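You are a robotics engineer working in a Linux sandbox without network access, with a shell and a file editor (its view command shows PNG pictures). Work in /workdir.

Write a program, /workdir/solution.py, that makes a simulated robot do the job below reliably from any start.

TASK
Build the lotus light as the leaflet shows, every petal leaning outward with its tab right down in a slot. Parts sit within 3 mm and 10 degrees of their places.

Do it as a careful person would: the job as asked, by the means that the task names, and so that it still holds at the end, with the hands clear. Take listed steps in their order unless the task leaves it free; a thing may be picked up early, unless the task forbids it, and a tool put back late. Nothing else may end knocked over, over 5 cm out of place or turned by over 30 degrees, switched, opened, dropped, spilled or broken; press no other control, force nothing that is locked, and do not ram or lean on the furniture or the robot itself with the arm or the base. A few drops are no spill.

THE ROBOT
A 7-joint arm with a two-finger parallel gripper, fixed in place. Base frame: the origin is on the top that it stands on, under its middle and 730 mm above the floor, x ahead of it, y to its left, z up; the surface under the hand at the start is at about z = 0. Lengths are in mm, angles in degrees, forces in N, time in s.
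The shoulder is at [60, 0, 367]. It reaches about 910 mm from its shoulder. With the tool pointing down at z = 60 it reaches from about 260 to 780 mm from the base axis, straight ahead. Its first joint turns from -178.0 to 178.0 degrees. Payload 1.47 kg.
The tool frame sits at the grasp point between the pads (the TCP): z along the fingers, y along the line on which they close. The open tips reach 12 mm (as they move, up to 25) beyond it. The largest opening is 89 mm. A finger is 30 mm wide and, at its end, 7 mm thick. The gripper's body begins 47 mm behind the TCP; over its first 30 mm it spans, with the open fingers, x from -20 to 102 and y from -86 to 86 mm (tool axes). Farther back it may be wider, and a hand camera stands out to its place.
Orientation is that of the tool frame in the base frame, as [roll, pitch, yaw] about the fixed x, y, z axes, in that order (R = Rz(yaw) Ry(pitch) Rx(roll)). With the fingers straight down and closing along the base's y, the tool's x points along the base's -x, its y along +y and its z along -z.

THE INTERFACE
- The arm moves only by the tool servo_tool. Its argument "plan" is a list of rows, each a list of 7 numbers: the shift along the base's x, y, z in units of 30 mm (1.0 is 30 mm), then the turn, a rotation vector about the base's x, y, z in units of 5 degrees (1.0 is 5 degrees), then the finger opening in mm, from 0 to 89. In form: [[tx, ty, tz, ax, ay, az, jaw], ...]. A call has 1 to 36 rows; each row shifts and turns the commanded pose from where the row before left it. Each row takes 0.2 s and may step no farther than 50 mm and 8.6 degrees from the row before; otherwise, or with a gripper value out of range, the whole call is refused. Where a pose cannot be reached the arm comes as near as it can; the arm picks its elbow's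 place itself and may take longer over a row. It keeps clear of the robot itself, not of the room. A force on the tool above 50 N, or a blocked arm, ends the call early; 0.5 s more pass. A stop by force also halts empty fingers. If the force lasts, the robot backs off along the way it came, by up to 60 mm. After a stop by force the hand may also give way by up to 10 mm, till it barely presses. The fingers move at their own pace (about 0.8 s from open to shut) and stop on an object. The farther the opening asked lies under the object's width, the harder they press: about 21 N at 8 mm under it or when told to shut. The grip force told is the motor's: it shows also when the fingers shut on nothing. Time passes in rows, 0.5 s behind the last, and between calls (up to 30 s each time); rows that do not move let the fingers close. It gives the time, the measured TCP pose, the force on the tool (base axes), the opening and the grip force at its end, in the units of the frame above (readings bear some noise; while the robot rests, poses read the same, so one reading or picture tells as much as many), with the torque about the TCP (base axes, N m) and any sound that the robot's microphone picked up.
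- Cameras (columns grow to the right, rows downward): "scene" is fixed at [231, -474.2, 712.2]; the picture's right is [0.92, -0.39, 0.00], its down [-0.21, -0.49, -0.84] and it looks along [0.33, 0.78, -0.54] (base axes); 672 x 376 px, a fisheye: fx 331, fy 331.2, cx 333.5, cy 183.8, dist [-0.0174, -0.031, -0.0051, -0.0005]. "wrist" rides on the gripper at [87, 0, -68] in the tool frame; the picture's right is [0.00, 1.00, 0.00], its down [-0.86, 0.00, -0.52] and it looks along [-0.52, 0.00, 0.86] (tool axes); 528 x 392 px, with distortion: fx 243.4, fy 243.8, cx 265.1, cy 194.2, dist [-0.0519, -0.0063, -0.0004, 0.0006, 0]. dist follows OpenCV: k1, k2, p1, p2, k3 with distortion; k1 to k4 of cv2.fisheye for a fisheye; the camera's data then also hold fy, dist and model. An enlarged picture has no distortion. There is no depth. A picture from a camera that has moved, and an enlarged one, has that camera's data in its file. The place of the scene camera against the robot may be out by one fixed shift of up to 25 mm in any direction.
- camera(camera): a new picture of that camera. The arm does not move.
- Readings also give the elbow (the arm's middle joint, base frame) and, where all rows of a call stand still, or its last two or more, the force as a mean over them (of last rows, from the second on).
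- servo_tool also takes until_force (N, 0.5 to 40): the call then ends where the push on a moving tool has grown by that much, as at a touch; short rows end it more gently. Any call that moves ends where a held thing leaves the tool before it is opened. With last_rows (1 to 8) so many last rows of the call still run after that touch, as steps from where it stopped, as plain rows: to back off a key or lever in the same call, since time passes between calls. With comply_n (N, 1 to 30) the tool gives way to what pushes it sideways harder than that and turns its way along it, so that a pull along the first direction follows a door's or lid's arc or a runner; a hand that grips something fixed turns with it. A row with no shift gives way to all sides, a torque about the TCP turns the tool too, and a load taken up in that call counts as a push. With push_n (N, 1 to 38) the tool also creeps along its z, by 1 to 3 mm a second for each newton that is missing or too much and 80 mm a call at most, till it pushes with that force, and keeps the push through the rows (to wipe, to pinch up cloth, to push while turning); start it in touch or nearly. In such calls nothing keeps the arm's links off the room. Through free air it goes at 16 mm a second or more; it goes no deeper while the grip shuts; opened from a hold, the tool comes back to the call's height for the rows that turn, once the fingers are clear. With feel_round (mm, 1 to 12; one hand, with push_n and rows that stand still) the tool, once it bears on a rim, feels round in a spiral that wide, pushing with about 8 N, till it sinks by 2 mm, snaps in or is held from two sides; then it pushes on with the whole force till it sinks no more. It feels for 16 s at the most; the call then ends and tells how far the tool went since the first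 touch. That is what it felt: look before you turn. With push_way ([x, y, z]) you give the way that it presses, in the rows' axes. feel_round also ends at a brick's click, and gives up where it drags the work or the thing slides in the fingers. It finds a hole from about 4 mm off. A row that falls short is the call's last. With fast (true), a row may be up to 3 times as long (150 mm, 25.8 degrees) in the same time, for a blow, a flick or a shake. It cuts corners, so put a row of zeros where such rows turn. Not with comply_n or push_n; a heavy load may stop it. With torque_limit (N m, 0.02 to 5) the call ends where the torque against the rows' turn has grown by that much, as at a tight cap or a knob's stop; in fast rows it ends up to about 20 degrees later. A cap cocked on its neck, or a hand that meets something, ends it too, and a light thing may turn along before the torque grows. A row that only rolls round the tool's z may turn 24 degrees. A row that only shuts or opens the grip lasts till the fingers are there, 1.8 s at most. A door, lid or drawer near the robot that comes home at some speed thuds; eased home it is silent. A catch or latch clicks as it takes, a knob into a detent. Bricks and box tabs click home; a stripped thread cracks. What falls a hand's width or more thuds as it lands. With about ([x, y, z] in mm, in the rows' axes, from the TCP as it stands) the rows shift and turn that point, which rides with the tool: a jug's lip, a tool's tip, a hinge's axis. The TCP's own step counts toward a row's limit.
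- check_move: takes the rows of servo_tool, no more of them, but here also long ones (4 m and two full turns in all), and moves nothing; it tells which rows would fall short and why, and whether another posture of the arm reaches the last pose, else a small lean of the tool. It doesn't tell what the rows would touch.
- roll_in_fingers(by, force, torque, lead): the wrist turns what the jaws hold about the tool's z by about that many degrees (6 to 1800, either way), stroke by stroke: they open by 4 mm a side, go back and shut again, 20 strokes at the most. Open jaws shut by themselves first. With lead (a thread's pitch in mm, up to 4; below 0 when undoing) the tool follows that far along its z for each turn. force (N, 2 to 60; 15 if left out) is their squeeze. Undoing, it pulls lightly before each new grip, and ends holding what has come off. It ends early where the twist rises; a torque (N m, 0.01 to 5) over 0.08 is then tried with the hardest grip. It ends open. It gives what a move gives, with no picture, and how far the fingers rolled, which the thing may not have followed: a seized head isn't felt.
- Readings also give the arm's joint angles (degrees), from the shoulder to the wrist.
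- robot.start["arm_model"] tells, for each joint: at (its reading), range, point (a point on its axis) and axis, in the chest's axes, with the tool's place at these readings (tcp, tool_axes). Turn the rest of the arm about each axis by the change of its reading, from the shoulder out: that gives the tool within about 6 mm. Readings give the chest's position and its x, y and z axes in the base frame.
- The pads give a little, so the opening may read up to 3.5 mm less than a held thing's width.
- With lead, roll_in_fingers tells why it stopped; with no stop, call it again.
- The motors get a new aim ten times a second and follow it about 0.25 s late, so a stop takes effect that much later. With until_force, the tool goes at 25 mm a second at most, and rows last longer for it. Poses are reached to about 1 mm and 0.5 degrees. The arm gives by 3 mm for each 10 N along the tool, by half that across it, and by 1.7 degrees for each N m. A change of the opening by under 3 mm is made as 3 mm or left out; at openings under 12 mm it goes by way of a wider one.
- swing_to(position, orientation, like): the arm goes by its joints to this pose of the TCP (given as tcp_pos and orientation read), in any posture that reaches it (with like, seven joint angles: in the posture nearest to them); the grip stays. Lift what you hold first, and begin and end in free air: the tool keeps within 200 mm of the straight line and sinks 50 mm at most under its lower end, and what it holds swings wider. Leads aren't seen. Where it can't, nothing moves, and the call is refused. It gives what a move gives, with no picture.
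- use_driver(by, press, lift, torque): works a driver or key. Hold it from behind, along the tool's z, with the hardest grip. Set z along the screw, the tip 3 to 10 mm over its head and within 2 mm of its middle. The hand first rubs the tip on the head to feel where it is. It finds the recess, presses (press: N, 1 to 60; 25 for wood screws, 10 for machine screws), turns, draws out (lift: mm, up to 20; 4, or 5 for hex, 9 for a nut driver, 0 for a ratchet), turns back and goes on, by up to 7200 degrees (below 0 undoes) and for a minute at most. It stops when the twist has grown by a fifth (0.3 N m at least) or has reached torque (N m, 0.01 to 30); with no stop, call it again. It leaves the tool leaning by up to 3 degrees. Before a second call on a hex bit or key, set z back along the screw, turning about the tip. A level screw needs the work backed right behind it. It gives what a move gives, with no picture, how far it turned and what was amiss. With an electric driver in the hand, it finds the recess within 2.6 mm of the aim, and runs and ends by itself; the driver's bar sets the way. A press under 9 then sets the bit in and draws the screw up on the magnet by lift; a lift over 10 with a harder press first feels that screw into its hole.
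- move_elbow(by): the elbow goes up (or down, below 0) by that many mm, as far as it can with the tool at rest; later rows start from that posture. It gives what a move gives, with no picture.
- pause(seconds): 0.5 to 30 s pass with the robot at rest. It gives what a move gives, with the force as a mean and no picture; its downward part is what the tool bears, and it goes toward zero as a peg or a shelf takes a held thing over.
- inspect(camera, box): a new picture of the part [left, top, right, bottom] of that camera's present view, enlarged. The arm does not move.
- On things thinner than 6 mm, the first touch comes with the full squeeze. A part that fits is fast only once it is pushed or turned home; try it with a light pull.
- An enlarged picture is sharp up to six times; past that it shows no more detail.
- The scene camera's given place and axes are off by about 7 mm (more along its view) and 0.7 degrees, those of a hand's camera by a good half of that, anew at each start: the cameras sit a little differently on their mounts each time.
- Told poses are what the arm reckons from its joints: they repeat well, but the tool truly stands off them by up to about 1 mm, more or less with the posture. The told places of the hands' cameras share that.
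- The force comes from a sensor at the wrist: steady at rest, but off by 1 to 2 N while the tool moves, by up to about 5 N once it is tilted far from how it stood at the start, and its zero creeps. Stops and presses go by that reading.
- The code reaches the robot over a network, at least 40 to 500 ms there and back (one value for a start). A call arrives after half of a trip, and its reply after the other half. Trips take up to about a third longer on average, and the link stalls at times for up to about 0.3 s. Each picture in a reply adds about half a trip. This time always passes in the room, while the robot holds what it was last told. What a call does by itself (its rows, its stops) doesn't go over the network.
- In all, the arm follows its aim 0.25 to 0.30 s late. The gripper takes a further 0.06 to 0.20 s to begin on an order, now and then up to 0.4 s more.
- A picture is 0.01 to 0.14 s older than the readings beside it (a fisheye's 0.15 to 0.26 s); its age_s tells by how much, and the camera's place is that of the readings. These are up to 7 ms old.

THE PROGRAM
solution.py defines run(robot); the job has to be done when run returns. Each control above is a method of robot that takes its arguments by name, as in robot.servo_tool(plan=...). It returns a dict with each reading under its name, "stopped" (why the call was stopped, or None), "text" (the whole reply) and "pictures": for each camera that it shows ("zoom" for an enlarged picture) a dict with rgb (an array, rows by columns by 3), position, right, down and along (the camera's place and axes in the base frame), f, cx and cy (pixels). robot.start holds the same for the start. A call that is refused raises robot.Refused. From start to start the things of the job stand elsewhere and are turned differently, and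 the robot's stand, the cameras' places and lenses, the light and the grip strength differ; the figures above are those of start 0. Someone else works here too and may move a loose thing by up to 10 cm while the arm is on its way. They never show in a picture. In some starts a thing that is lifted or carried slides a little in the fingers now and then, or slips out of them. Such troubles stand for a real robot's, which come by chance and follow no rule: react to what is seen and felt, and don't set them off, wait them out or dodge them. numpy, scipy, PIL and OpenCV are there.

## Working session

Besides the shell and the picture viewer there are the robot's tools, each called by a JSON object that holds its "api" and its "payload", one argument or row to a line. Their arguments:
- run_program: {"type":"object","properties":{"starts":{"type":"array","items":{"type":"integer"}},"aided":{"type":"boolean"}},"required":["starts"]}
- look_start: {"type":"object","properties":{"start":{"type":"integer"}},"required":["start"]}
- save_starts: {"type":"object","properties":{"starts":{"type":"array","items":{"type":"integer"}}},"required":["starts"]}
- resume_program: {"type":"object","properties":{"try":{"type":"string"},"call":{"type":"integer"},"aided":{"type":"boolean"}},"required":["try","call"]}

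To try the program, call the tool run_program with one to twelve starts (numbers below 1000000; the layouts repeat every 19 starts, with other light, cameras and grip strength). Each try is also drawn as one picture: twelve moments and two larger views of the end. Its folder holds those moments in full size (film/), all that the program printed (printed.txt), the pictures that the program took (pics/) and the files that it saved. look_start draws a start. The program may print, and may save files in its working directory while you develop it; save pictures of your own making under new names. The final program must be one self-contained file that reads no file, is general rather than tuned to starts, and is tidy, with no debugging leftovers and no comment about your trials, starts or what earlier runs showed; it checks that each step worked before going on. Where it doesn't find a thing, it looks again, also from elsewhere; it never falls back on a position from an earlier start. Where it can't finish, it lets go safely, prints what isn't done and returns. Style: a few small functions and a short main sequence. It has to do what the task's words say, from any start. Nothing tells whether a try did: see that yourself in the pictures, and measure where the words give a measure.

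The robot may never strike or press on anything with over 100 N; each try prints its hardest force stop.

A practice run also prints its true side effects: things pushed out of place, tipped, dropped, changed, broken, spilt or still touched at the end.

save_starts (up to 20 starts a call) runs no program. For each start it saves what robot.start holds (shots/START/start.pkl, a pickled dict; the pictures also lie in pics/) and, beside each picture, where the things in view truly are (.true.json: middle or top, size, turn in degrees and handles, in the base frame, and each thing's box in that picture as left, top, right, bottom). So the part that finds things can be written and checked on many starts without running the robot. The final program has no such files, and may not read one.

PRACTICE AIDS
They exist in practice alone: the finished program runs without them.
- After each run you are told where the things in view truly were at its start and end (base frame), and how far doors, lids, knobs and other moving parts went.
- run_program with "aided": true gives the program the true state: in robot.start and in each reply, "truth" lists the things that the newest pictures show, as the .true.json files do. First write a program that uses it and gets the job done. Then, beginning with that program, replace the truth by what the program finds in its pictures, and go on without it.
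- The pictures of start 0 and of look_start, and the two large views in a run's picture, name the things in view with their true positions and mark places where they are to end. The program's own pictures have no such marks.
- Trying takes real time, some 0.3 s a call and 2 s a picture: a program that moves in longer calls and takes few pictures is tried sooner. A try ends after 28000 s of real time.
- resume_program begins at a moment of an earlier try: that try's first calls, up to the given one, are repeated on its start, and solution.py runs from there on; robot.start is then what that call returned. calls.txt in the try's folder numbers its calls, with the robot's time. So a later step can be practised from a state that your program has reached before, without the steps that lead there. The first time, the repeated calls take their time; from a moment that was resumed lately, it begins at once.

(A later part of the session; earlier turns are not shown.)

View /workdir/runs/002_start1/pics/000_scene.png

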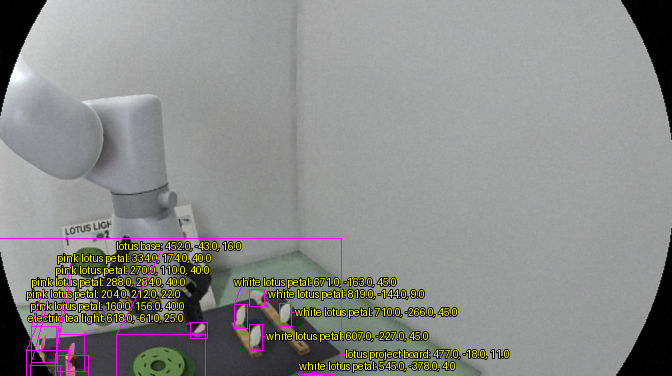

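View /workdir/runs/002_start1/pics/000_wrist.png

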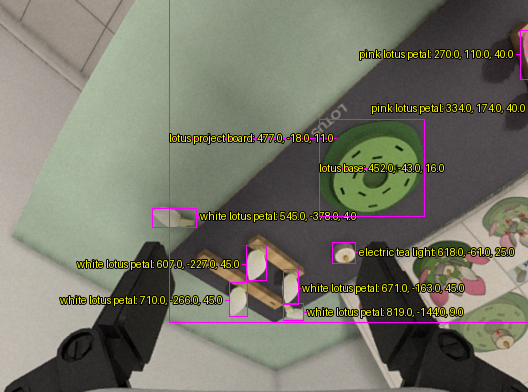

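```bash
cd /workdir; cat > tools_truth.py <<'E'
import json,pickle
for s in range(19):
    d=pickle.load(open(f'shots/{s}/start.pkl','rb'))
    th={}
    for c in ('scene','wrist'):
        for t in json.load(open(f'shots/{s}/pics/000_{c}.true.json'))['things']:
            th[(t['name'],tuple(t['centre']))]=t
    print('==',s,d['tcp_pos'],d['orientation'],d['pictures']['scene']['position'],d['pictures']['scene']['along'], d['pictures']['wrist']['rgb'].shape, d['pictures']['wrist']['f'])
    for k in sorted(th):
        t=th[k]; print('   ',t['name'],t['centre'],t['size'],t['yaw'],t['tilt'],t['foot_top_z'], {a:b for a,b in t.items() if a not in('name','centre','size','yaw','tilt','foot_top_z','box')})
E
python3 tools_truth.py
python3 -c "
from PIL import Image
for c,(w,h) in (('scene',(672,376)),('wrist',(528,392))):
  for p in range(2):
    im=Image.new('RGB',(w*3,h*4))
    for i in range(10):
        s=p*10+i
        if s>18: break
        im.paste(Image.open(f'shots/{s}/pics/000_{c}.png'),(w*(i%3),h*(i//3)))
    im.save(f'pics/m_{c}{p}.png')
"
```

```text
== 0 [450.9, -105.6, 289.2] [-180.0, 0.0, -179.9] [ 231.  -474.2  712.2] [ 0.3317  0.7759 -0.5367] (392, 528, 3) 243.4
    electric tea light [407.0, -196.0, 25.0] [38.0, 38.0, 37.0] -118.0 0 [6.0, 43.0] {}
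    lotus base [289.0, -50.0, 16.0] [165.0, 165.0, 20.0] -90.0 0 [6.0, 26.0] {}
    lotus leaflet [589.0, -50.0, 133.0] [420.0, 193.0, 265.0] -90.0 0 [0.0, 265.0] {}
    lotus project board [324.0, -50.0, 11.0] [800.0, 320.0, 22.0] -90.0 0 [0.0, 22.0] {}
    pink lotus petal [269.0, 187.0, 40.0] [52.0, 56.0, 66.0] -90.0 2 [6.0, 75.0] {}
    pink lotus petal [359.0, 187.0, 40.0] [52.0, 56.0, 66.0] -90.0 2 [6.0, 75.0] {}
    pink lotus petal [404.0, 297.0, 40.0] [52.0, 56.0, 66.0] -90.0 2 [6.0, 75.0] {}
    white lotus petal [224.0, -390.0, 45.0] [26.0, 42.0, 75.0] -90.0 2 [7.0, 83.0] {}
    white lotus petal [269.0, -290.0, 45.0] [26.0, 42.0, 75.0] -90.0 2 [7.0, 83.0] {}
    white lotus petal [314.0, -390.0, 45.0] [26.0, 42.0, 75.0] -90.0 2 [7.0, 83.0] {}
    white lotus petal [359.0, -290.0, 45.0] [26.0, 42.0, 75.0] -90.0 2 [7.0, 83.0] {}
    white lotus petal [505.0, -340.0, 6.0] [26.0, 42.0, 75.0] 44.0 79 [-14.0, 26.0] {}
== 1 [369.8, -212.9, 286.7] [-180.0, 0.0, -180.0] [  81.4 -493.8  561.5] [ 0.9483  0.1868 -0.2565] (392, 528, 3) 243.4
    electric tea light [618.0, -61.0, 25.0] [38.0, 38.0, 37.0] -45.0 0 [6.0, 43.0] {}
    lotus base [452.0, -43.0, 16.0] [165.0, 165.0, 20.0] -45.0 0 [6.0, 26.0] {}
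    lotus project board [477.0, -18.0, 11.0] [800.0, 320.0, 22.0] -45.0 0 [0.0, 22.0] {}
    pink lotus petal [160.0, 156.0, 40.0] [52.0, 56.0, 66.0] -45.0 2 [6.0, 75.0] {}
    pink lotus petal [204.0, 212.0, 22.0] [52.0, 56.0, 66.0] -170.0 37 [-25.0, 68.0] {}
    pink lotus petal [270.0, 110.0, 40.0] [52.0, 56.0, 66.0] -45.0 2 [6.0, 75.0] {}
    pink lotus petal [288.0, 284.0, 40.0] [52.0, 56.0, 66.0] -45.0 2 [6.0, 75.0] {}
    pink lotus petal [334.0, 174.0, 40.0] [52.0, 56.0, 66.0] -45.0 2 [6.0, 75.0] {}
    white lotus petal [545.0, -378.0, 4.0] [26.0, 42.0, 75.0] -108.0 73 [-19.0, 27.0] {}
    white lotus petal [607.0, -227.0, 45.0] [26.0, 42.0, 75.0] -45.0 2 [7.0, 83.0] {}
    white lotus petal [671.0, -163.0, 45.0] [26.0, 42.0, 75.0] -45.0 2 [7.0, 83.0] {}
    white lotus petal [710.0, -266.0, 45.0] [26.0, 42.0, 75.0] -45.0 2 [7.0, 83.0] {}
    white lotus petal [819.0, -144.0, 9.0] [26.0, 42.0, 75.0] 35.0 74 [-13.0, 32.0] {}
== 2 [458.2, 66.3, 265.1] [180.0, 0.0, 179.9] [ 375.9 -487.9  550.6] [-0.7265  0.3628 -0.5836] (392, 528, 3) 243.4
    electric tea light [393.0, -205.0, 25.0] [38.0, 38.0, 37.0] -139.0 0 [6.0, 43.0] {}
    lotus base [289.0, -50.0, 16.0] [165.0, 165.0, 20.0] -90.0 0 [6.0, 26.0] {}
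    lotus leaflet [595.0, -59.0, 133.0] [420.0, 193.0, 265.0] -89.0 0 [0.0, 265.0] {}
    lotus project board [324.0, -50.0, 11.0] [800.0, 320.0, 22.0] -90.0 0 [0.0, 22.0] {}
    pink lotus petal [224.0, 297.0, 40.0] [52.0, 56.0, 66.0] -90.0 2 [6.0, 75.0] {}
    pink lotus petal [269.0, 187.0, 40.0] [52.0, 56.0, 66.0] -90.0 2 [6.0, 75.0] {}
    pink lotus petal [323.0, 292.0, 21.0] [52.0, 56.0, 66.0] 52.0 36 [-21.0, 63.0] {}
    pink lotus petal [359.0, 187.0, 40.0] [52.0, 56.0, 66.0] -90.0 2 [6.0, 75.0] {}
    pink lotus petal [404.0, 297.0, 40.0] [52.0, 56.0, 66.0] -90.0 2 [6.0, 75.0] {}
    white lotus petal [224.0, -390.0, 45.0] [26.0, 42.0, 75.0] -90.0 2 [7.0, 83.0] {}
    white lotus petal [269.0, -290.0, 45.0] [26.0, 42.0, 75.0] -90.0 2 [7.0, 83.0] {}
    white lotus petal [314.0, -390.0, 45.0] [26.0, 42.0, 75.0] -90.0 2 [7.0, 83.0] {}
    white lotus petal [359.0, -290.0, 45.0] [26.0, 42.0, 75.0] -90.0 2 [7.0, 83.0] {}
    white lotus petal [504.0, -332.0, 6.0] [26.0, 42.0, 75.0] 57.0 79 [-14.0, 26.0] {}
== 3 [462.9, -12.2, 308.6] [-180.0, 0.0, -179.8] [ 72.  625.3 567.3] [ 0.6624 -0.7449 -0.0803] (392, 528, 3) 243.4
    electric tea light [648.0, -94.0, 25.0] [38.0, 38.0, 37.0] 42.0 0 [6.0, 43.0] {}
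    lotus base [452.0, -43.0, 16.0] [165.0, 165.0, 20.0] -45.0 0 [6.0, 26.0] {}
    lotus leaflet [668.0, 172.0, 133.0] [420.0, 193.0, 265.0] -46.0 0 [0.0, 265.0] {}
    lotus project board [477.0, -18.0, 11.0] [800.0, 320.0, 22.0] -45.0 0 [0.0, 22.0] {}
    pink lotus petal [160.0, 156.0, 40.0] [52.0, 56.0, 66.0] -45.0 2 [6.0, 75.0] {}
    pink lotus petal [229.0, 190.0, 10.0] [52.0, 56.0, 66.0] -156.0 52 [-31.0, 51.0] {}
    pink lotus petal [270.0, 110.0, 40.0] [52.0, 56.0, 66.0] -45.0 2 [6.0, 75.0] {}
    pink lotus petal [304.0, 318.0, 13.0] [52.0, 56.0, 66.0] 94.0 55 [-34.0, 59.0] {}
    pink lotus petal [334.0, 174.0, 40.0] [52.0, 56.0, 66.0] -45.0 2 [6.0, 75.0] {}
    white lotus petal [607.0, -227.0, 45.0] [26.0, 42.0, 75.0] -45.0 2 [7.0, 83.0] {}
    white lotus petal [646.0, -329.0, 45.0] [26.0, 42.0, 75.0] -45.0 2 [7.0, 83.0] {}
    white lotus petal [671.0, -163.0, 45.0] [26.0, 42.0, 75.0] -45.0 2 [7.0, 83.0] {}
    white lotus petal [710.0, -266.0, 45.0] [26.0, 42.0, 75.0] -45.0 2 [7.0, 83.0] {}
    white lotus petal [774.0, -202.0, 45.0] [26.0, 42.0, 75.0] -45.0 2 [7.0, 83.0] {}
== 4 [459.7, -60.4, 322.1] [-180.0, 0.1, -179.9] [202.3 483.4 707.3] [-0.534  -0.5002 -0.6817] (392, 528, 3) 243.4
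    electric tea light [378.0, 204.0, 25.0] [38.0, 38.0, 37.0] -89.0 0 [6.0, 43.0] {}
    lotus base [240.0, 169.0, 16.0] [165.0, 165.0, 20.0] -45.0 0 [6.0, 26.0] {}
    pink lotus petal [-52.0, 368.0, 40.0] [52.0, 56.0, 66.0] -45.0 2 [6.0, 75.0] {}
    pink lotus petal [12.0, 432.0, 40.0] [52.0, 56.0, 66.0] -45.0 2 [6.0, 75.0] {}
    pink lotus petal [54.0, 317.0, 16.0] [52.0, 56.0, 66.0] 71.0 52 [-34.0, 66.0] {}
    pink lotus petal [109.0, 508.0, 10.0] [52.0, 56.0, 66.0] 20.0 52 [-31.0, 51.0] {}
    pink lotus petal [121.0, 386.0, 40.0] [52.0, 56.0, 66.0] -45.0 2 [6.0, 75.0] {}
    white lotus petal [342.0, -51.0, 10.0] [26.0, 42.0, 75.0] -137.0 73 [-13.0, 33.0] {}
    white lotus petal [371.0, -132.0, 9.0] [26.0, 42.0, 75.0] 178.0 74 [-13.0, 32.0] {}
    white lotus petal [459.0, 49.0, 45.0] [26.0, 42.0, 75.0] -45.0 2 [7.0, 83.0] {}
    white lotus petal [498.0, -54.0, 45.0] [26.0, 42.0, 75.0] -45.0 2 [7.0, 83.0] {}
    white lotus petal [561.0, 10.0, 45.0] [26.0, 42.0, 75.0] -45.0 2 [7.0, 83.0] {}
== 5 [445.1, -127.7, 351.7] [180.0, -0.1, -179.8] [ 390.  -648.9  538.3] [-0.2993  0.0352 -0.9535] (392, 528, 3) 243.4
    electric tea light [426.0, -413.0, 25.0] [38.0, 38.0, 37.0] 12.0 0 [6.0, 43.0] {}
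    lotus base [289.0, -350.0, 16.0] [165.0, 165.0, 20.0] -90.0 0 [6.0, 26.0] {}
    lotus leaflet [594.0, -344.0, 133.0] [420.0, 193.0, 265.0] -90.0 0 [0.0, 265.0] {}
    lotus project board [324.0, -350.0, 11.0] [800.0, 320.0, 22.0] -90.0 0 [0.0, 22.0] {}
    pink lotus petal [224.0, -3.0, 40.0] [52.0, 56.0, 66.0] -90.0 2 [6.0, 75.0] {}
    pink lotus petal [269.0, -113.0, 40.0] [52.0, 56.0, 66.0] -90.0 2 [6.0, 75.0] {}
    pink lotus petal [326.0, -19.0, 17.0] [52.0, 56.0, 66.0] 62.0 48 [-33.0, 66.0] {}
    pink lotus petal [359.0, -113.0, 40.0] [52.0, 56.0, 66.0] -90.0 2 [6.0, 75.0] {}
    pink lotus petal [404.0, -3.0, 40.0] [52.0, 56.0, 66.0] -90.0 2 [6.0, 75.0] {}
    white lotus petal [224.0, -690.0, 45.0] [26.0, 42.0, 75.0] -90.0 2 [7.0, 83.0] {}
    white lotus petal [269.0, -590.0, 45.0] [26.0, 42.0, 75.0] -90.0 2 [7.0, 83.0] {}
    white lotus petal [314.0, -690.0, 45.0] [26.0, 42.0, 75.0] -90.0 2 [7.0, 83.0] {}
    white lotus petal [359.0, -590.0, 45.0] [26.0, 42.0, 75.0] -90.0 2 [7.0, 83.0] {}
    white lotus petal [475.0, -659.0, 8.0] [26.0, 42.0, 75.0] 155.0 67 [-20.0, 37.0] {}
== 6 [390.5, 178.9, 298.8] [180.0, 0.0, 180.0] [ 80.6 489.6 562.3] [ 0.9221 -0.3113 -0.23  ] (392, 528, 3) 243.4
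    electric tea light [450.0, -116.0, 25.0] [38.0, 38.0, 37.0] -98.0 0 [6.0, 43.0] {}
    lotus base [289.0, -50.0, 16.0] [165.0, 165.0, 20.0] -90.0 0 [6.0, 26.0] {}
    lotus leaflet [596.0, -53.0, 133.0] [420.0, 193.0, 265.0] -91.0 0 [0.0, 265.0] {}
    lotus project board [324.0, -50.0, 11.0] [800.0, 320.0, 22.0] -90.0 0 [0.0, 22.0] {}
    pink lotus petal [180.0, 312.0, 10.0] [52.0, 56.0, 66.0] 147.0 52 [-31.0, 51.0] {}
    pink lotus petal [269.0, 187.0, 40.0] [52.0, 56.0, 66.0] -90.0 2 [6.0, 75.0] {}
    pink lotus petal [314.0, 297.0, 40.0] [52.0, 56.0, 66.0] -90.0 2 [6.0, 75.0] {}
    pink lotus petal [359.0, 187.0, 40.0] [52.0, 56.0, 66.0] -90.0 2 [6.0, 75.0] {}
    pink lotus petal [404.0, 297.0, 40.0] [52.0, 56.0, 66.0] -90.0 2 [6.0, 75.0] {}
    white lotus petal [224.0, -390.0, 45.0] [26.0, 42.0, 75.0] -90.0 2 [7.0, 83.0] {}
    white lotus petal [269.0, -290.0, 45.0] [26.0, 42.0, 75.0] -90.0 2 [7.0, 83.0] {}
    white lotus petal [314.0, -390.0, 45.0] [26.0, 42.0, 75.0] -90.0 2 [7.0, 83.0] {}
    white lotus petal [359.0, -290.0, 45.0] [26.0, 42.0, 75.0] -90.0 2 [7.0, 83.0] {}
    white lotus petal [404.0, -390.0, 45.0] [26.0, 42.0, 75.0] -90.0 2 [7.0, 83.0] {}
== 7 [223.2, -325.7, 245.6] [-180.0, 0.0, 180.0] [240.3 493.4 544.6] [ 0.6123 -0.2002 -0.7649] (392, 528, 3) 243.4
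    electric tea light [408.0, -151.0, 25.0] [38.0, 38.0, 37.0] 72.0 0 [6.0, 43.0] {}
    lotus base [289.0, 0.0, 16.0] [165.0, 165.0, 20.0] -90.0 0 [6.0, 26.0] {}
    lotus project board [324.0, 0.0, 11.0] [800.0, 320.0, 22.0] -90.0 0 [0.0, 22.0] {}
    pink lotus petal [172.0, 356.0, 14.0] [52.0, 56.0, 66.0] 23.0 39 [-32.0, 60.0] {}
    pink lotus petal [269.0, 237.0, 40.0] [52.0, 56.0, 66.0] -90.0 2 [6.0, 75.0] {}
    pink lotus petal [314.0, 347.0, 40.0] [52.0, 56.0, 66.0] -90.0 2 [6.0, 75.0] {}
    pink lotus petal [359.0, 237.0, 40.0] [52.0, 56.0, 66.0] -90.0 2 [6.0, 75.0] {}
    pink lotus petal [404.0, 347.0, 40.0] [52.0, 56.0, 66.0] -90.0 2 [6.0, 75.0] {}
    white lotus petal [224.0, -340.0, 45.0] [26.0, 42.0, 75.0] -90.0 2 [7.0, 83.0] {}
    white lotus petal [269.0, -240.0, 45.0] [26.0, 42.0, 75.0] -90.0 2 [7.0, 83.0] {}
    white lotus petal [314.0, -340.0, 45.0] [26.0, 42.0, 75.0] -90.0 2 [7.0, 83.0] {}
    white lotus petal [359.0, -240.0, 45.0] [26.0, 42.0, 75.0] -90.0 2 [7.0, 83.0] {}
    white lotus petal [469.0, -325.0, 10.0] [26.0, 42.0, 75.0] 14.0 73 [-13.0, 33.0] {}
== 8 [484.4, 205.5, 282.2] [180.0, 0.1, -180.0] [ 72.2 650.  705.3] [ 0.6698  0.0014 -0.7425] (392, 528, 3) 243.4
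    electric tea light [455.0, 83.0, 25.0] [38.0, 38.0, 37.0] 92.0 0 [6.0, 43.0] {}
    lotus base [289.0, 150.0, 16.0] [165.0, 165.0, 20.0] -90.0 0 [6.0, 26.0] {}
    lotus leaflet [595.0, 156.0, 133.0] [420.0, 193.0, 265.0] -90.0 0 [0.0, 265.0] {}
    lotus project board [324.0, 150.0, 11.0] [800.0, 320.0, 22.0] -90.0 0 [0.0, 22.0] {}
    pink lotus petal [157.0, 519.0, 7.0] [52.0, 56.0, 66.0] 80.0 57 [-38.0, 53.0] {}
    pink lotus petal [276.0, 402.0, 22.0] [52.0, 56.0, 66.0] 30.0 34 [-22.0, 66.0] {}
    pink lotus petal [314.0, 497.0, 40.0] [52.0, 56.0, 66.0] -90.0 2 [6.0, 75.0] {}
    pink lotus petal [359.0, 387.0, 40.0] [52.0, 56.0, 66.0] -90.0 2 [6.0, 75.0] {}
    pink lotus petal [404.0, 497.0, 40.0] [52.0, 56.0, 66.0] -90.0 2 [6.0, 75.0] {}
    white lotus petal [224.0, -190.0, 45.0] [26.0, 42.0, 75.0] -90.0 2 [7.0, 83.0] {}
    white lotus petal [269.0, -90.0, 45.0] [26.0, 42.0, 75.0] -90.0 2 [7.0, 83.0] {}
    white lotus petal [314.0, -190.0, 45.0] [26.0, 42.0, 75.0] -90.0 2 [7.0, 83.0] {}
    white lotus petal [359.0, -90.0, 45.0] [26.0, 42.0, 75.0] -90.0 2 [7.0, 83.0] {}
    white lotus petal [404.0, -190.0, 45.0] [26.0, 42.0, 75.0] -90.0 2 [7.0, 83.0] {}
== 9 [290.7, -257.4, 291.7] [-180.0, 0.0, 180.0] [411.3 631.6 704.7] [ 0.339  -0.5562 -0.7588] (392, 528, 3) 243.4
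    electric tea light [440.0, -120.0, 25.0] [38.0, 38.0, 37.0] -164.0 0 [6.0, 43.0] {}
    lotus base [289.0, -100.0, 16.0] [165.0, 165.0, 20.0] -90.0 0 [6.0, 26.0] {}
    lotus leaflet [589.0, -100.0, 133.0] [420.0, 193.0, 265.0] -90.0 0 [0.0, 265.0] {}
    lotus project board [324.0, -100.0, 11.0] [800.0, 320.0, 22.0] -90.0 0 [0.0, 22.0] {}
    pink lotus petal [224.0, 247.0, 40.0] [52.0, 56.0, 66.0] -90.0 2 [6.0, 75.0] {}
    pink lotus petal [269.0, 137.0, 40.0] [52.0, 56.0, 66.0] -90.0 2 [6.0, 75.0] {}
    pink lotus petal [314.0, 247.0, 40.0] [52.0, 56.0, 66.0] -90.0 2 [6.0, 75.0] {}
    pink lotus petal [359.0, 137.0, 40.0] [52.0, 56.0, 66.0] -90.0 2 [6.0, 75.0] {}
    pink lotus petal [404.0, 247.0, 40.0] [52.0, 56.0, 66.0] -90.0 2 [6.0, 75.0] {}
    white lotus petal [224.0, -440.0, 45.0] [26.0, 42.0, 75.0] -90.0 2 [7.0, 83.0] {}
    white lotus petal [269.0, -340.0, 45.0] [26.0, 42.0, 75.0] -90.0 2 [7.0, 83.0] {}
    white lotus petal [314.0, -440.0, 45.0] [26.0, 42.0, 75.0] -90.0 2 [7.0, 83.0] {}
    white lotus petal [359.0, -340.0, 45.0] [26.0, 42.0, 75.0] -90.0 2 [7.0, 83.0] {}
    white lotus petal [404.0, -440.0, 45.0] [26.0, 42.0, 75.0] -90.0 2 [7.0, 83.0] {}
== 10 [187.6, -407.5, 256.2] [180.0, 0.0, -179.9] [ 407.4 -499.1  697.7] [ 0.2254  0.029  -0.9738] (392, 528, 3) 243.4
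    electric tea light [424.0, -468.0, 25.0] [38.0, 38.0, 37.0] 98.0 0 [6.0, 43.0] {}
    lotus base [289.0, -350.0, 16.0] [165.0, 165.0, 20.0] -90.0 0 [6.0, 26.0] {}
    lotus project board [324.0, -350.0, 11.0] [800.0, 320.0, 22.0] -90.0 0 [0.0, 22.0] {}
    pink lotus petal [209.0, 21.0, 22.0] [52.0, 56.0, 66.0] 122.0 34 [-22.0, 66.0] {}
    pink lotus petal [269.0, -113.0, 40.0] [52.0, 56.0, 66.0] -90.0 2 [6.0, 75.0] {}
    pink lotus petal [314.0, -3.0, 40.0] [52.0, 56.0, 66.0] -90.0 2 [6.0, 75.0] {}
    pink lotus petal [359.0, -113.0, 40.0] [52.0, 56.0, 66.0] -90.0 2 [6.0, 75.0] {}
    pink lotus petal [404.0, -3.0, 40.0] [52.0, 56.0, 66.0] -90.0 2 [6.0, 75.0] {}
    white lotus petal [224.0, -690.0, 45.0] [26.0, 42.0, 75.0] -90.0 2 [7.0, 83.0] {}
    white lotus petal [269.0, -590.0, 45.0] [26.0, 42.0, 75.0] -90.0 2 [7.0, 83.0] {}
    white lotus petal [314.0, -690.0, 45.0] [26.0, 42.0, 75.0] -90.0 2 [7.0, 83.0] {}
    white lotus petal [359.0, -590.0, 45.0] [26.0, 42.0, 75.0] -90.0 2 [7.0, 83.0] {}
    white lotus petal [404.0, -690.0, 45.0] [26.0, 42.0, 75.0] -90.0 2 [7.0, 83.0] {}
== 11 [200.3, -352.8, 333.6] [179.9, 0.0, 180.0] [231.5 468.9 727.6] [ 0.3439 -0.9362 -0.0726] (392, 528, 3) 243.4
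    electric tea light [447.0, -187.0, 25.0] [38.0, 38.0, 37.0] 169.0 0 [6.0, 43.0] {}
    lotus base [289.0, -150.0, 16.0] [165.0, 165.0, 20.0] -90.0 0 [6.0, 26.0] {}
    lotus project board [324.0, -150.0, 11.0] [800.0, 320.0, 22.0] -90.0 0 [0.0, 22.0] {}
    pink lotus petal [224.0, 197.0, 40.0] [52.0, 56.0, 66.0] -90.0 2 [6.0, 75.0] {}
    pink lotus petal [269.0, 87.0, 40.0] [52.0, 56.0, 66.0] -90.0 2 [6.0, 75.0] {}
    pink lotus petal [314.0, 197.0, 40.0] [52.0, 56.0, 66.0] -90.0 2 [6.0, 75.0] {}
    pink lotus petal [359.0, 87.0, 40.0] [52.0, 56.0, 66.0] -90.0 2 [6.0, 75.0] {}
    pink lotus petal [483.0, 210.0, 8.0] [52.0, 56.0, 66.0] 77.0 58 [-37.0, 53.0] {}
    white lotus petal [224.0, -490.0, 45.0] [26.0, 42.0, 75.0] -90.0 2 [7.0, 83.0] {}
    white lotus petal [269.0, -390.0, 45.0] [26.0, 42.0, 75.0] -90.0 2 [7.0, 83.0] {}
    white lotus petal [314.0, -490.0, 45.0] [26.0, 42.0, 75.0] -90.0 2 [7.0, 83.0] {}
    white lotus petal [359.0, -390.0, 45.0] [26.0, 42.0, 75.0] -90.0 2 [7.0, 83.0] {}
    white lotus petal [459.0, -443.0, 10.0] [26.0, 42.0, 75.0] 88.0 73 [-13.0, 33.0] {}
== 12 [273.4, 400.3, 299.9] [180.0, 0.0, 180.0] [ 67.4 474.6 557.7] [ 0.5258 -0.767  -0.3677] (392, 528, 3) 243.4
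    electric tea light [441.0, 116.0, 25.0] [38.0, 38.0, 37.0] -45.0 0 [6.0, 43.0] {}
    lotus base [275.0, 134.0, 16.0] [165.0, 165.0, 20.0] -45.0 0 [6.0, 26.0] {}
    lotus leaflet [487.0, 346.0, 133.0] [420.0, 193.0, 265.0] -45.0 0 [0.0, 265.0] {}
    lotus project board [300.0, 158.0, 11.0] [800.0, 320.0, 22.0] -45.0 0 [0.0, 22.0] {}
    pink lotus petal [-16.0, 333.0, 40.0] [52.0, 56.0, 66.0] -45.0 2 [6.0, 75.0] {}
    pink lotus petal [44.0, 422.0, 22.0] [52.0, 56.0, 66.0] 117.0 33 [-20.0, 65.0] {}
    pink lotus petal [93.0, 287.0, 40.0] [52.0, 56.0, 66.0] -45.0 2 [6.0, 75.0] {}
    pink lotus petal [139.0, 477.0, 12.0] [52.0, 56.0, 66.0] -131.0 52 [-35.0, 59.0] {}
    pink lotus petal [157.0, 351.0, 40.0] [52.0, 56.0, 66.0] -45.0 2 [6.0, 75.0] {}
    white lotus petal [431.0, -50.0, 45.0] [26.0, 42.0, 75.0] -45.0 2 [7.0, 83.0] {}
    white lotus petal [469.0, -153.0, 45.0] [26.0, 42.0, 75.0] -45.0 2 [7.0, 83.0] {}
    white lotus petal [494.0, 13.0, 45.0] [26.0, 42.0, 75.0] -45.0 2 [7.0, 83.0] {}
    white lotus petal [533.0, -89.0, 45.0] [26.0, 42.0, 75.0] -45.0 2 [7.0, 83.0] {}
    white lotus petal [691.0, 56.0, 4.0] [26.0, 42.0, 75.0] 31.0 73 [-19.0, 27.0] {}
== 13 [474.9, -236.6, 303.1] [179.9, 0.0, 180.0] [381.4 482.  709.3] [-0.5618 -0.5441 -0.6232] (392, 528, 3) 243.4
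    electric tea light [425.0, -230.0, 25.0] [38.0, 38.0, 37.0] -65.0 0 [6.0, 43.0] {}
    lotus base [289.0, -150.0, 16.0] [165.0, 165.0, 20.0] -90.0 0 [6.0, 26.0] {}
    lotus leaflet [597.0, -137.0, 133.0] [420.0, 193.0, 265.0] -92.0 0 [0.0, 265.0] {}
    lotus project board [324.0, -150.0, 11.0] [800.0, 320.0, 22.0] -90.0 0 [0.0, 22.0] {}
    pink lotus petal [224.0, 197.0, 40.0] [52.0, 56.0, 66.0] -90.0 2 [6.0, 75.0] {}
    pink lotus petal [269.0, 87.0, 40.0] [52.0, 56.0, 66.0] -90.0 2 [6.0, 75.0] {}
    pink lotus petal [314.0, 197.0, 40.0] [52.0, 56.0, 66.0] -90.0 2 [6.0, 75.0] {}
    pink lotus petal [359.0, 87.0, 40.0] [52.0, 56.0, 66.0] -90.0 2 [6.0, 75.0] {}
    pink lotus petal [446.0, 196.0, 18.0] [52.0, 56.0, 66.0] 135.0 52 [-33.0, 68.0] {}
    white lotus petal [224.0, -490.0, 45.0] [26.0, 42.0, 75.0] -90.0 2 [7.0, 83.0] {}
    white lotus petal [269.0, -390.0, 45.0] [26.0, 42.0, 75.0] -90.0 2 [7.0, 83.0] {}
    white lotus petal [314.0, -490.0, 45.0] [26.0, 42.0, 75.0] -90.0 2 [7.0, 83.0] {}
    white lotus petal [359.0, -390.0, 45.0] [26.0, 42.0, 75.0] -90.0 2 [7.0, 83.0] {}
    white lotus petal [404.0, -490.0, 45.0] [26.0, 42.0, 75.0] -90.0 2 [7.0, 83.0] {}
== 14 [488.4, -215.7, 253.9] [-180.0, 0.0, 180.0] [ 206.8 -484.8  543.6] [-0.3967  0.4581 -0.7955] (392, 528, 3) 243.4
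    electric tea light [418.0, -193.0, 25.0] [38.0, 38.0, 37.0] 158.0 0 [6.0, 43.0] {}
    lotus base [289.0, -150.0, 16.0] [165.0, 165.0, 20.0] -90.0 0 [6.0, 26.0] {}
    lotus leaflet [598.0, -122.0, 133.0] [420.0, 193.0, 265.0] -88.0 0 [0.0, 265.0] {}
    lotus project board [324.0, -150.0, 11.0] [800.0, 320.0, 22.0] -90.0 0 [0.0, 22.0] {}
    pink lotus petal [224.0, 197.0, 40.0] [52.0, 56.0, 66.0] -90.0 2 [6.0, 75.0] {}
    pink lotus petal [269.0, 87.0, 40.0] [52.0, 56.0, 66.0] -90.0 2 [6.0, 75.0] {}
    pink lotus petal [314.0, 197.0, 40.0] [52.0, 56.0, 66.0] -90.0 2 [6.0, 75.0] {}
    pink lotus petal [359.0, 87.0, 40.0] [52.0, 56.0, 66.0] -90.0 2 [6.0, 75.0] {}
    pink lotus petal [467.0, 205.0, 10.0] [52.0, 56.0, 66.0] 111.0 52 [-31.0, 51.0] {}
    white lotus petal [224.0, -490.0, 45.0] [26.0, 42.0, 75.0] -90.0 2 [7.0, 83.0] {}
    white lotus petal [269.0, -390.0, 45.0] [26.0, 42.0, 75.0] -90.0 2 [7.0, 83.0] {}
    white lotus petal [314.0, -490.0, 45.0] [26.0, 42.0, 75.0] -90.0 2 [7.0, 83.0] {}
    white lotus petal [359.0, -390.0, 45.0] [26.0, 42.0, 75.0] -90.0 2 [7.0, 83.0] {}
    white lotus petal [404.0, -490.0, 45.0] [26.0, 42.0, 75.0] -90.0 2 [7.0, 83.0] {}
== 15 [220.1, -408.4, 307.7] [180.0, 0.0, -180.0] [418.7 636.4 546.2] [ 0.5657 -0.4106 -0.7151] (392, 528, 3) 243.4
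    electric tea light [415.0, -145.0, 25.0] [38.0, 38.0, 37.0] 139.0 0 [6.0, 43.0] {}
    lotus base [289.0, -100.0, 16.0] [165.0, 165.0, 20.0] -90.0 0 [6.0, 26.0] {}
    lotus project board [324.0, -100.0, 11.0] [800.0, 320.0, 22.0] -90.0 0 [0.0, 22.0] {}
    pink lotus petal [224.0, 247.0, 40.0] [52.0, 56.0, 66.0] -90.0 2 [6.0, 75.0] {}
    pink lotus petal [269.0, 137.0, 40.0] [52.0, 56.0, 66.0] -90.0 2 [6.0, 75.0] {}
    pink lotus petal [314.0, 247.0, 40.0] [52.0, 56.0, 66.0] -90.0 2 [6.0, 75.0] {}
    pink lotus petal [359.0, 137.0, 40.0] [52.0, 56.0, 66.0] -90.0 2 [6.0, 75.0] {}
    pink lotus petal [404.0, 247.0, 40.0] [52.0, 56.0, 66.0] -90.0 2 [6.0, 75.0] {}
    white lotus petal [224.0, -440.0, 45.0] [26.0, 42.0, 75.0] -90.0 2 [7.0, 83.0] {}
    white lotus petal [269.0, -340.0, 45.0] [26.0, 42.0, 75.0] -90.0 2 [7.0, 83.0] {}
    white lotus petal [314.0, -440.0, 45.0] [26.0, 42.0, 75.0] -90.0 2 [7.0, 83.0] {}
    white lotus petal [359.0, -340.0, 45.0] [26.0, 42.0, 75.0] -90.0 2 [7.0, 83.0] {}
    white lotus petal [404.0, -440.0, 45.0] [26.0, 42.0, 75.0] -90.0 2 [7.0, 83.0] {}
== 16 [431.8, -302.2, 277.3] [179.9, -0.1, 180.0] [392.3 482.2 703.1] [-0.2305 -0.537  -0.8115] (392, 528, 3) 243.4
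    electric tea light [450.0, -67.0, 25.0] [38.0, 38.0, 37.0] -7.0 0 [6.0, 43.0] {}
    lotus base [289.0, 0.0, 16.0] [165.0, 165.0, 20.0] -90.0 0 [6.0, 26.0] {}
    lotus leaflet [601.0, 5.0, 133.0] [420.0, 193.0, 265.0] -89.0 0 [0.0, 265.0] {}
    lotus project board [324.0, 0.0, 11.0] [800.0, 320.0, 22.0] -90.0 0 [0.0, 22.0] {}
    pink lotus petal [224.0, 347.0, 40.0] [52.0, 56.0, 66.0] -90.0 2 [6.0, 75.0] {}
    pink lotus petal [269.0, 237.0, 40.0] [52.0, 56.0, 66.0] -90.0 2 [6.0, 75.0] {}
    pink lotus petal [321.0, 326.0, 18.0] [52.0, 56.0, 66.0] 85.0 40 [-24.0, 60.0] {}
    pink lotus petal [359.0, 237.0, 40.0] [52.0, 56.0, 66.0] -90.0 2 [6.0, 75.0] {}
    pink lotus petal [404.0, 347.0, 40.0] [52.0, 56.0, 66.0] -90.0 2 [6.0, 75.0] {}
    white lotus petal [140.0, -318.0, 6.0] [26.0, 42.0, 75.0] 168.0 79 [-14.0, 26.0] {}
    white lotus petal [269.0, -240.0, 45.0] [26.0, 42.0, 75.0] -90.0 2 [7.0, 83.0] {}
    white lotus petal [314.0, -340.0, 45.0] [26.0, 42.0, 75.0] -90.0 2 [7.0, 83.0] {}
    white lotus petal [359.0, -240.0, 45.0] [26.0, 42.0, 75.0] -90.0 2 [7.0, 83.0] {}
    white lotus petal [404.0, -340.0, 45.0] [26.0, 42.0, 75.0] -90.0 2 [7.0, 83.0] {}
== 17 [267.5, -413.4, 280.8] [-180.0, 0.0, -179.8] [231.  474.1 712.4] [ 0.3317 -0.7804 -0.5301] (392, 528, 3) 243.4
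    electric tea light [406.0, -157.0, 25.0] [38.0, 38.0, 37.0] -91.0 0 [6.0, 43.0] {}
    lotus base [289.0, -100.0, 16.0] [165.0, 165.0, 20.0] -90.0 0 [6.0, 26.0] {}
    lotus project board [324.0, -100.0, 11.0] [800.0, 320.0, 22.0] -90.0 0 [0.0, 22.0] {}
    pink lotus petal [224.0, 247.0, 40.0] [52.0, 56.0, 66.0] -90.0 2 [6.0, 75.0] {}
    pink lotus petal [269.0, 137.0, 40.0] [52.0, 56.0, 66.0] -90.0 2 [6.0, 75.0] {}
    pink lotus petal [310.0, 241.0, 21.0] [52.0, 56.0, 66.0] 60.0 36 [-21.0, 63.0] {}
    pink lotus petal [359.0, 137.0, 40.0] [52.0, 56.0, 66.0] -90.0 2 [6.0, 75.0] {}
    pink lotus petal [450.0, 283.0, 14.0] [52.0, 56.0, 66.0] -155.0 45 [-36.0, 64.0] {}
    white lotus petal [224.0, -440.0, 45.0] [26.0, 42.0, 75.0] -90.0 2 [7.0, 83.0] {}
    white lotus petal [269.0, -340.0, 45.0] [26.0, 42.0, 75.0] -90.0 2 [7.0, 83.0] {}
    white lotus petal [314.0, -440.0, 45.0] [26.0, 42.0, 75.0] -90.0 2 [7.0, 83.0] {}
    white lotus petal [359.0, -340.0, 45.0] [26.0, 42.0, 75.0] -90.0 2 [7.0, 83.0] {}
    white lotus petal [404.0, -440.0, 45.0] [26.0, 42.0, 75.0] -90.0 2 [7.0, 83.0] {}
== 18 [482.8, -227.6, 266.5] [180.0, 0.0, -180.0] [ 42.  632.9 542.7] [-0.2431 -0.516  -0.8214] (392, 528, 3) 243.4
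    electric tea light [418.0, 66.0, 25.0] [38.0, 38.0, 37.0] -165.0 0 [6.0, 43.0] {}
    pink lotus petal [141.0, 468.0, 4.0] [52.0, 56.0, 66.0] -110.0 52 [-37.0, 45.0] {}
    pink lotus petal [269.0, 387.0, 40.0] [52.0, 56.0, 66.0] -90.0 2 [6.0, 75.0] {}
    pink lotus petal [315.0, 459.0, 10.0] [52.0, 56.0, 66.0] -4.0 52 [-31.0, 51.0] {}
    pink lotus petal [359.0, 387.0, 40.0] [52.0, 56.0, 66.0] -90.0 2 [6.0, 75.0] {}
    pink lotus petal [404.0, 497.0, 40.0] [52.0, 56.0, 66.0] -90.0 2 [6.0, 75.0] {}
    white lotus petal [224.0, -190.0, 45.0] [26.0, 42.0, 75.0] -90.0 2 [7.0, 83.0] {}
    white lotus petal [269.0, -90.0, 45.0] [26.0, 42.0, 75.0] -90.0 2 [7.0, 83.0] {}
    white lotus petal [314.0, -190.0, 45.0] [26.0, 42.0, 75.0] -90.0 2 [7.0, 83.0] {}
    white lotus petal [359.0, -90.0, 45.0] [26.0, 42.0, 75.0] -90.0 2 [7.0, 83.0] {}
    white lotus petal [504.0, -162.0, 6.0] [26.0, 42.0, 75.0] 18.0 79 [-14.0, 26.0] {}
```

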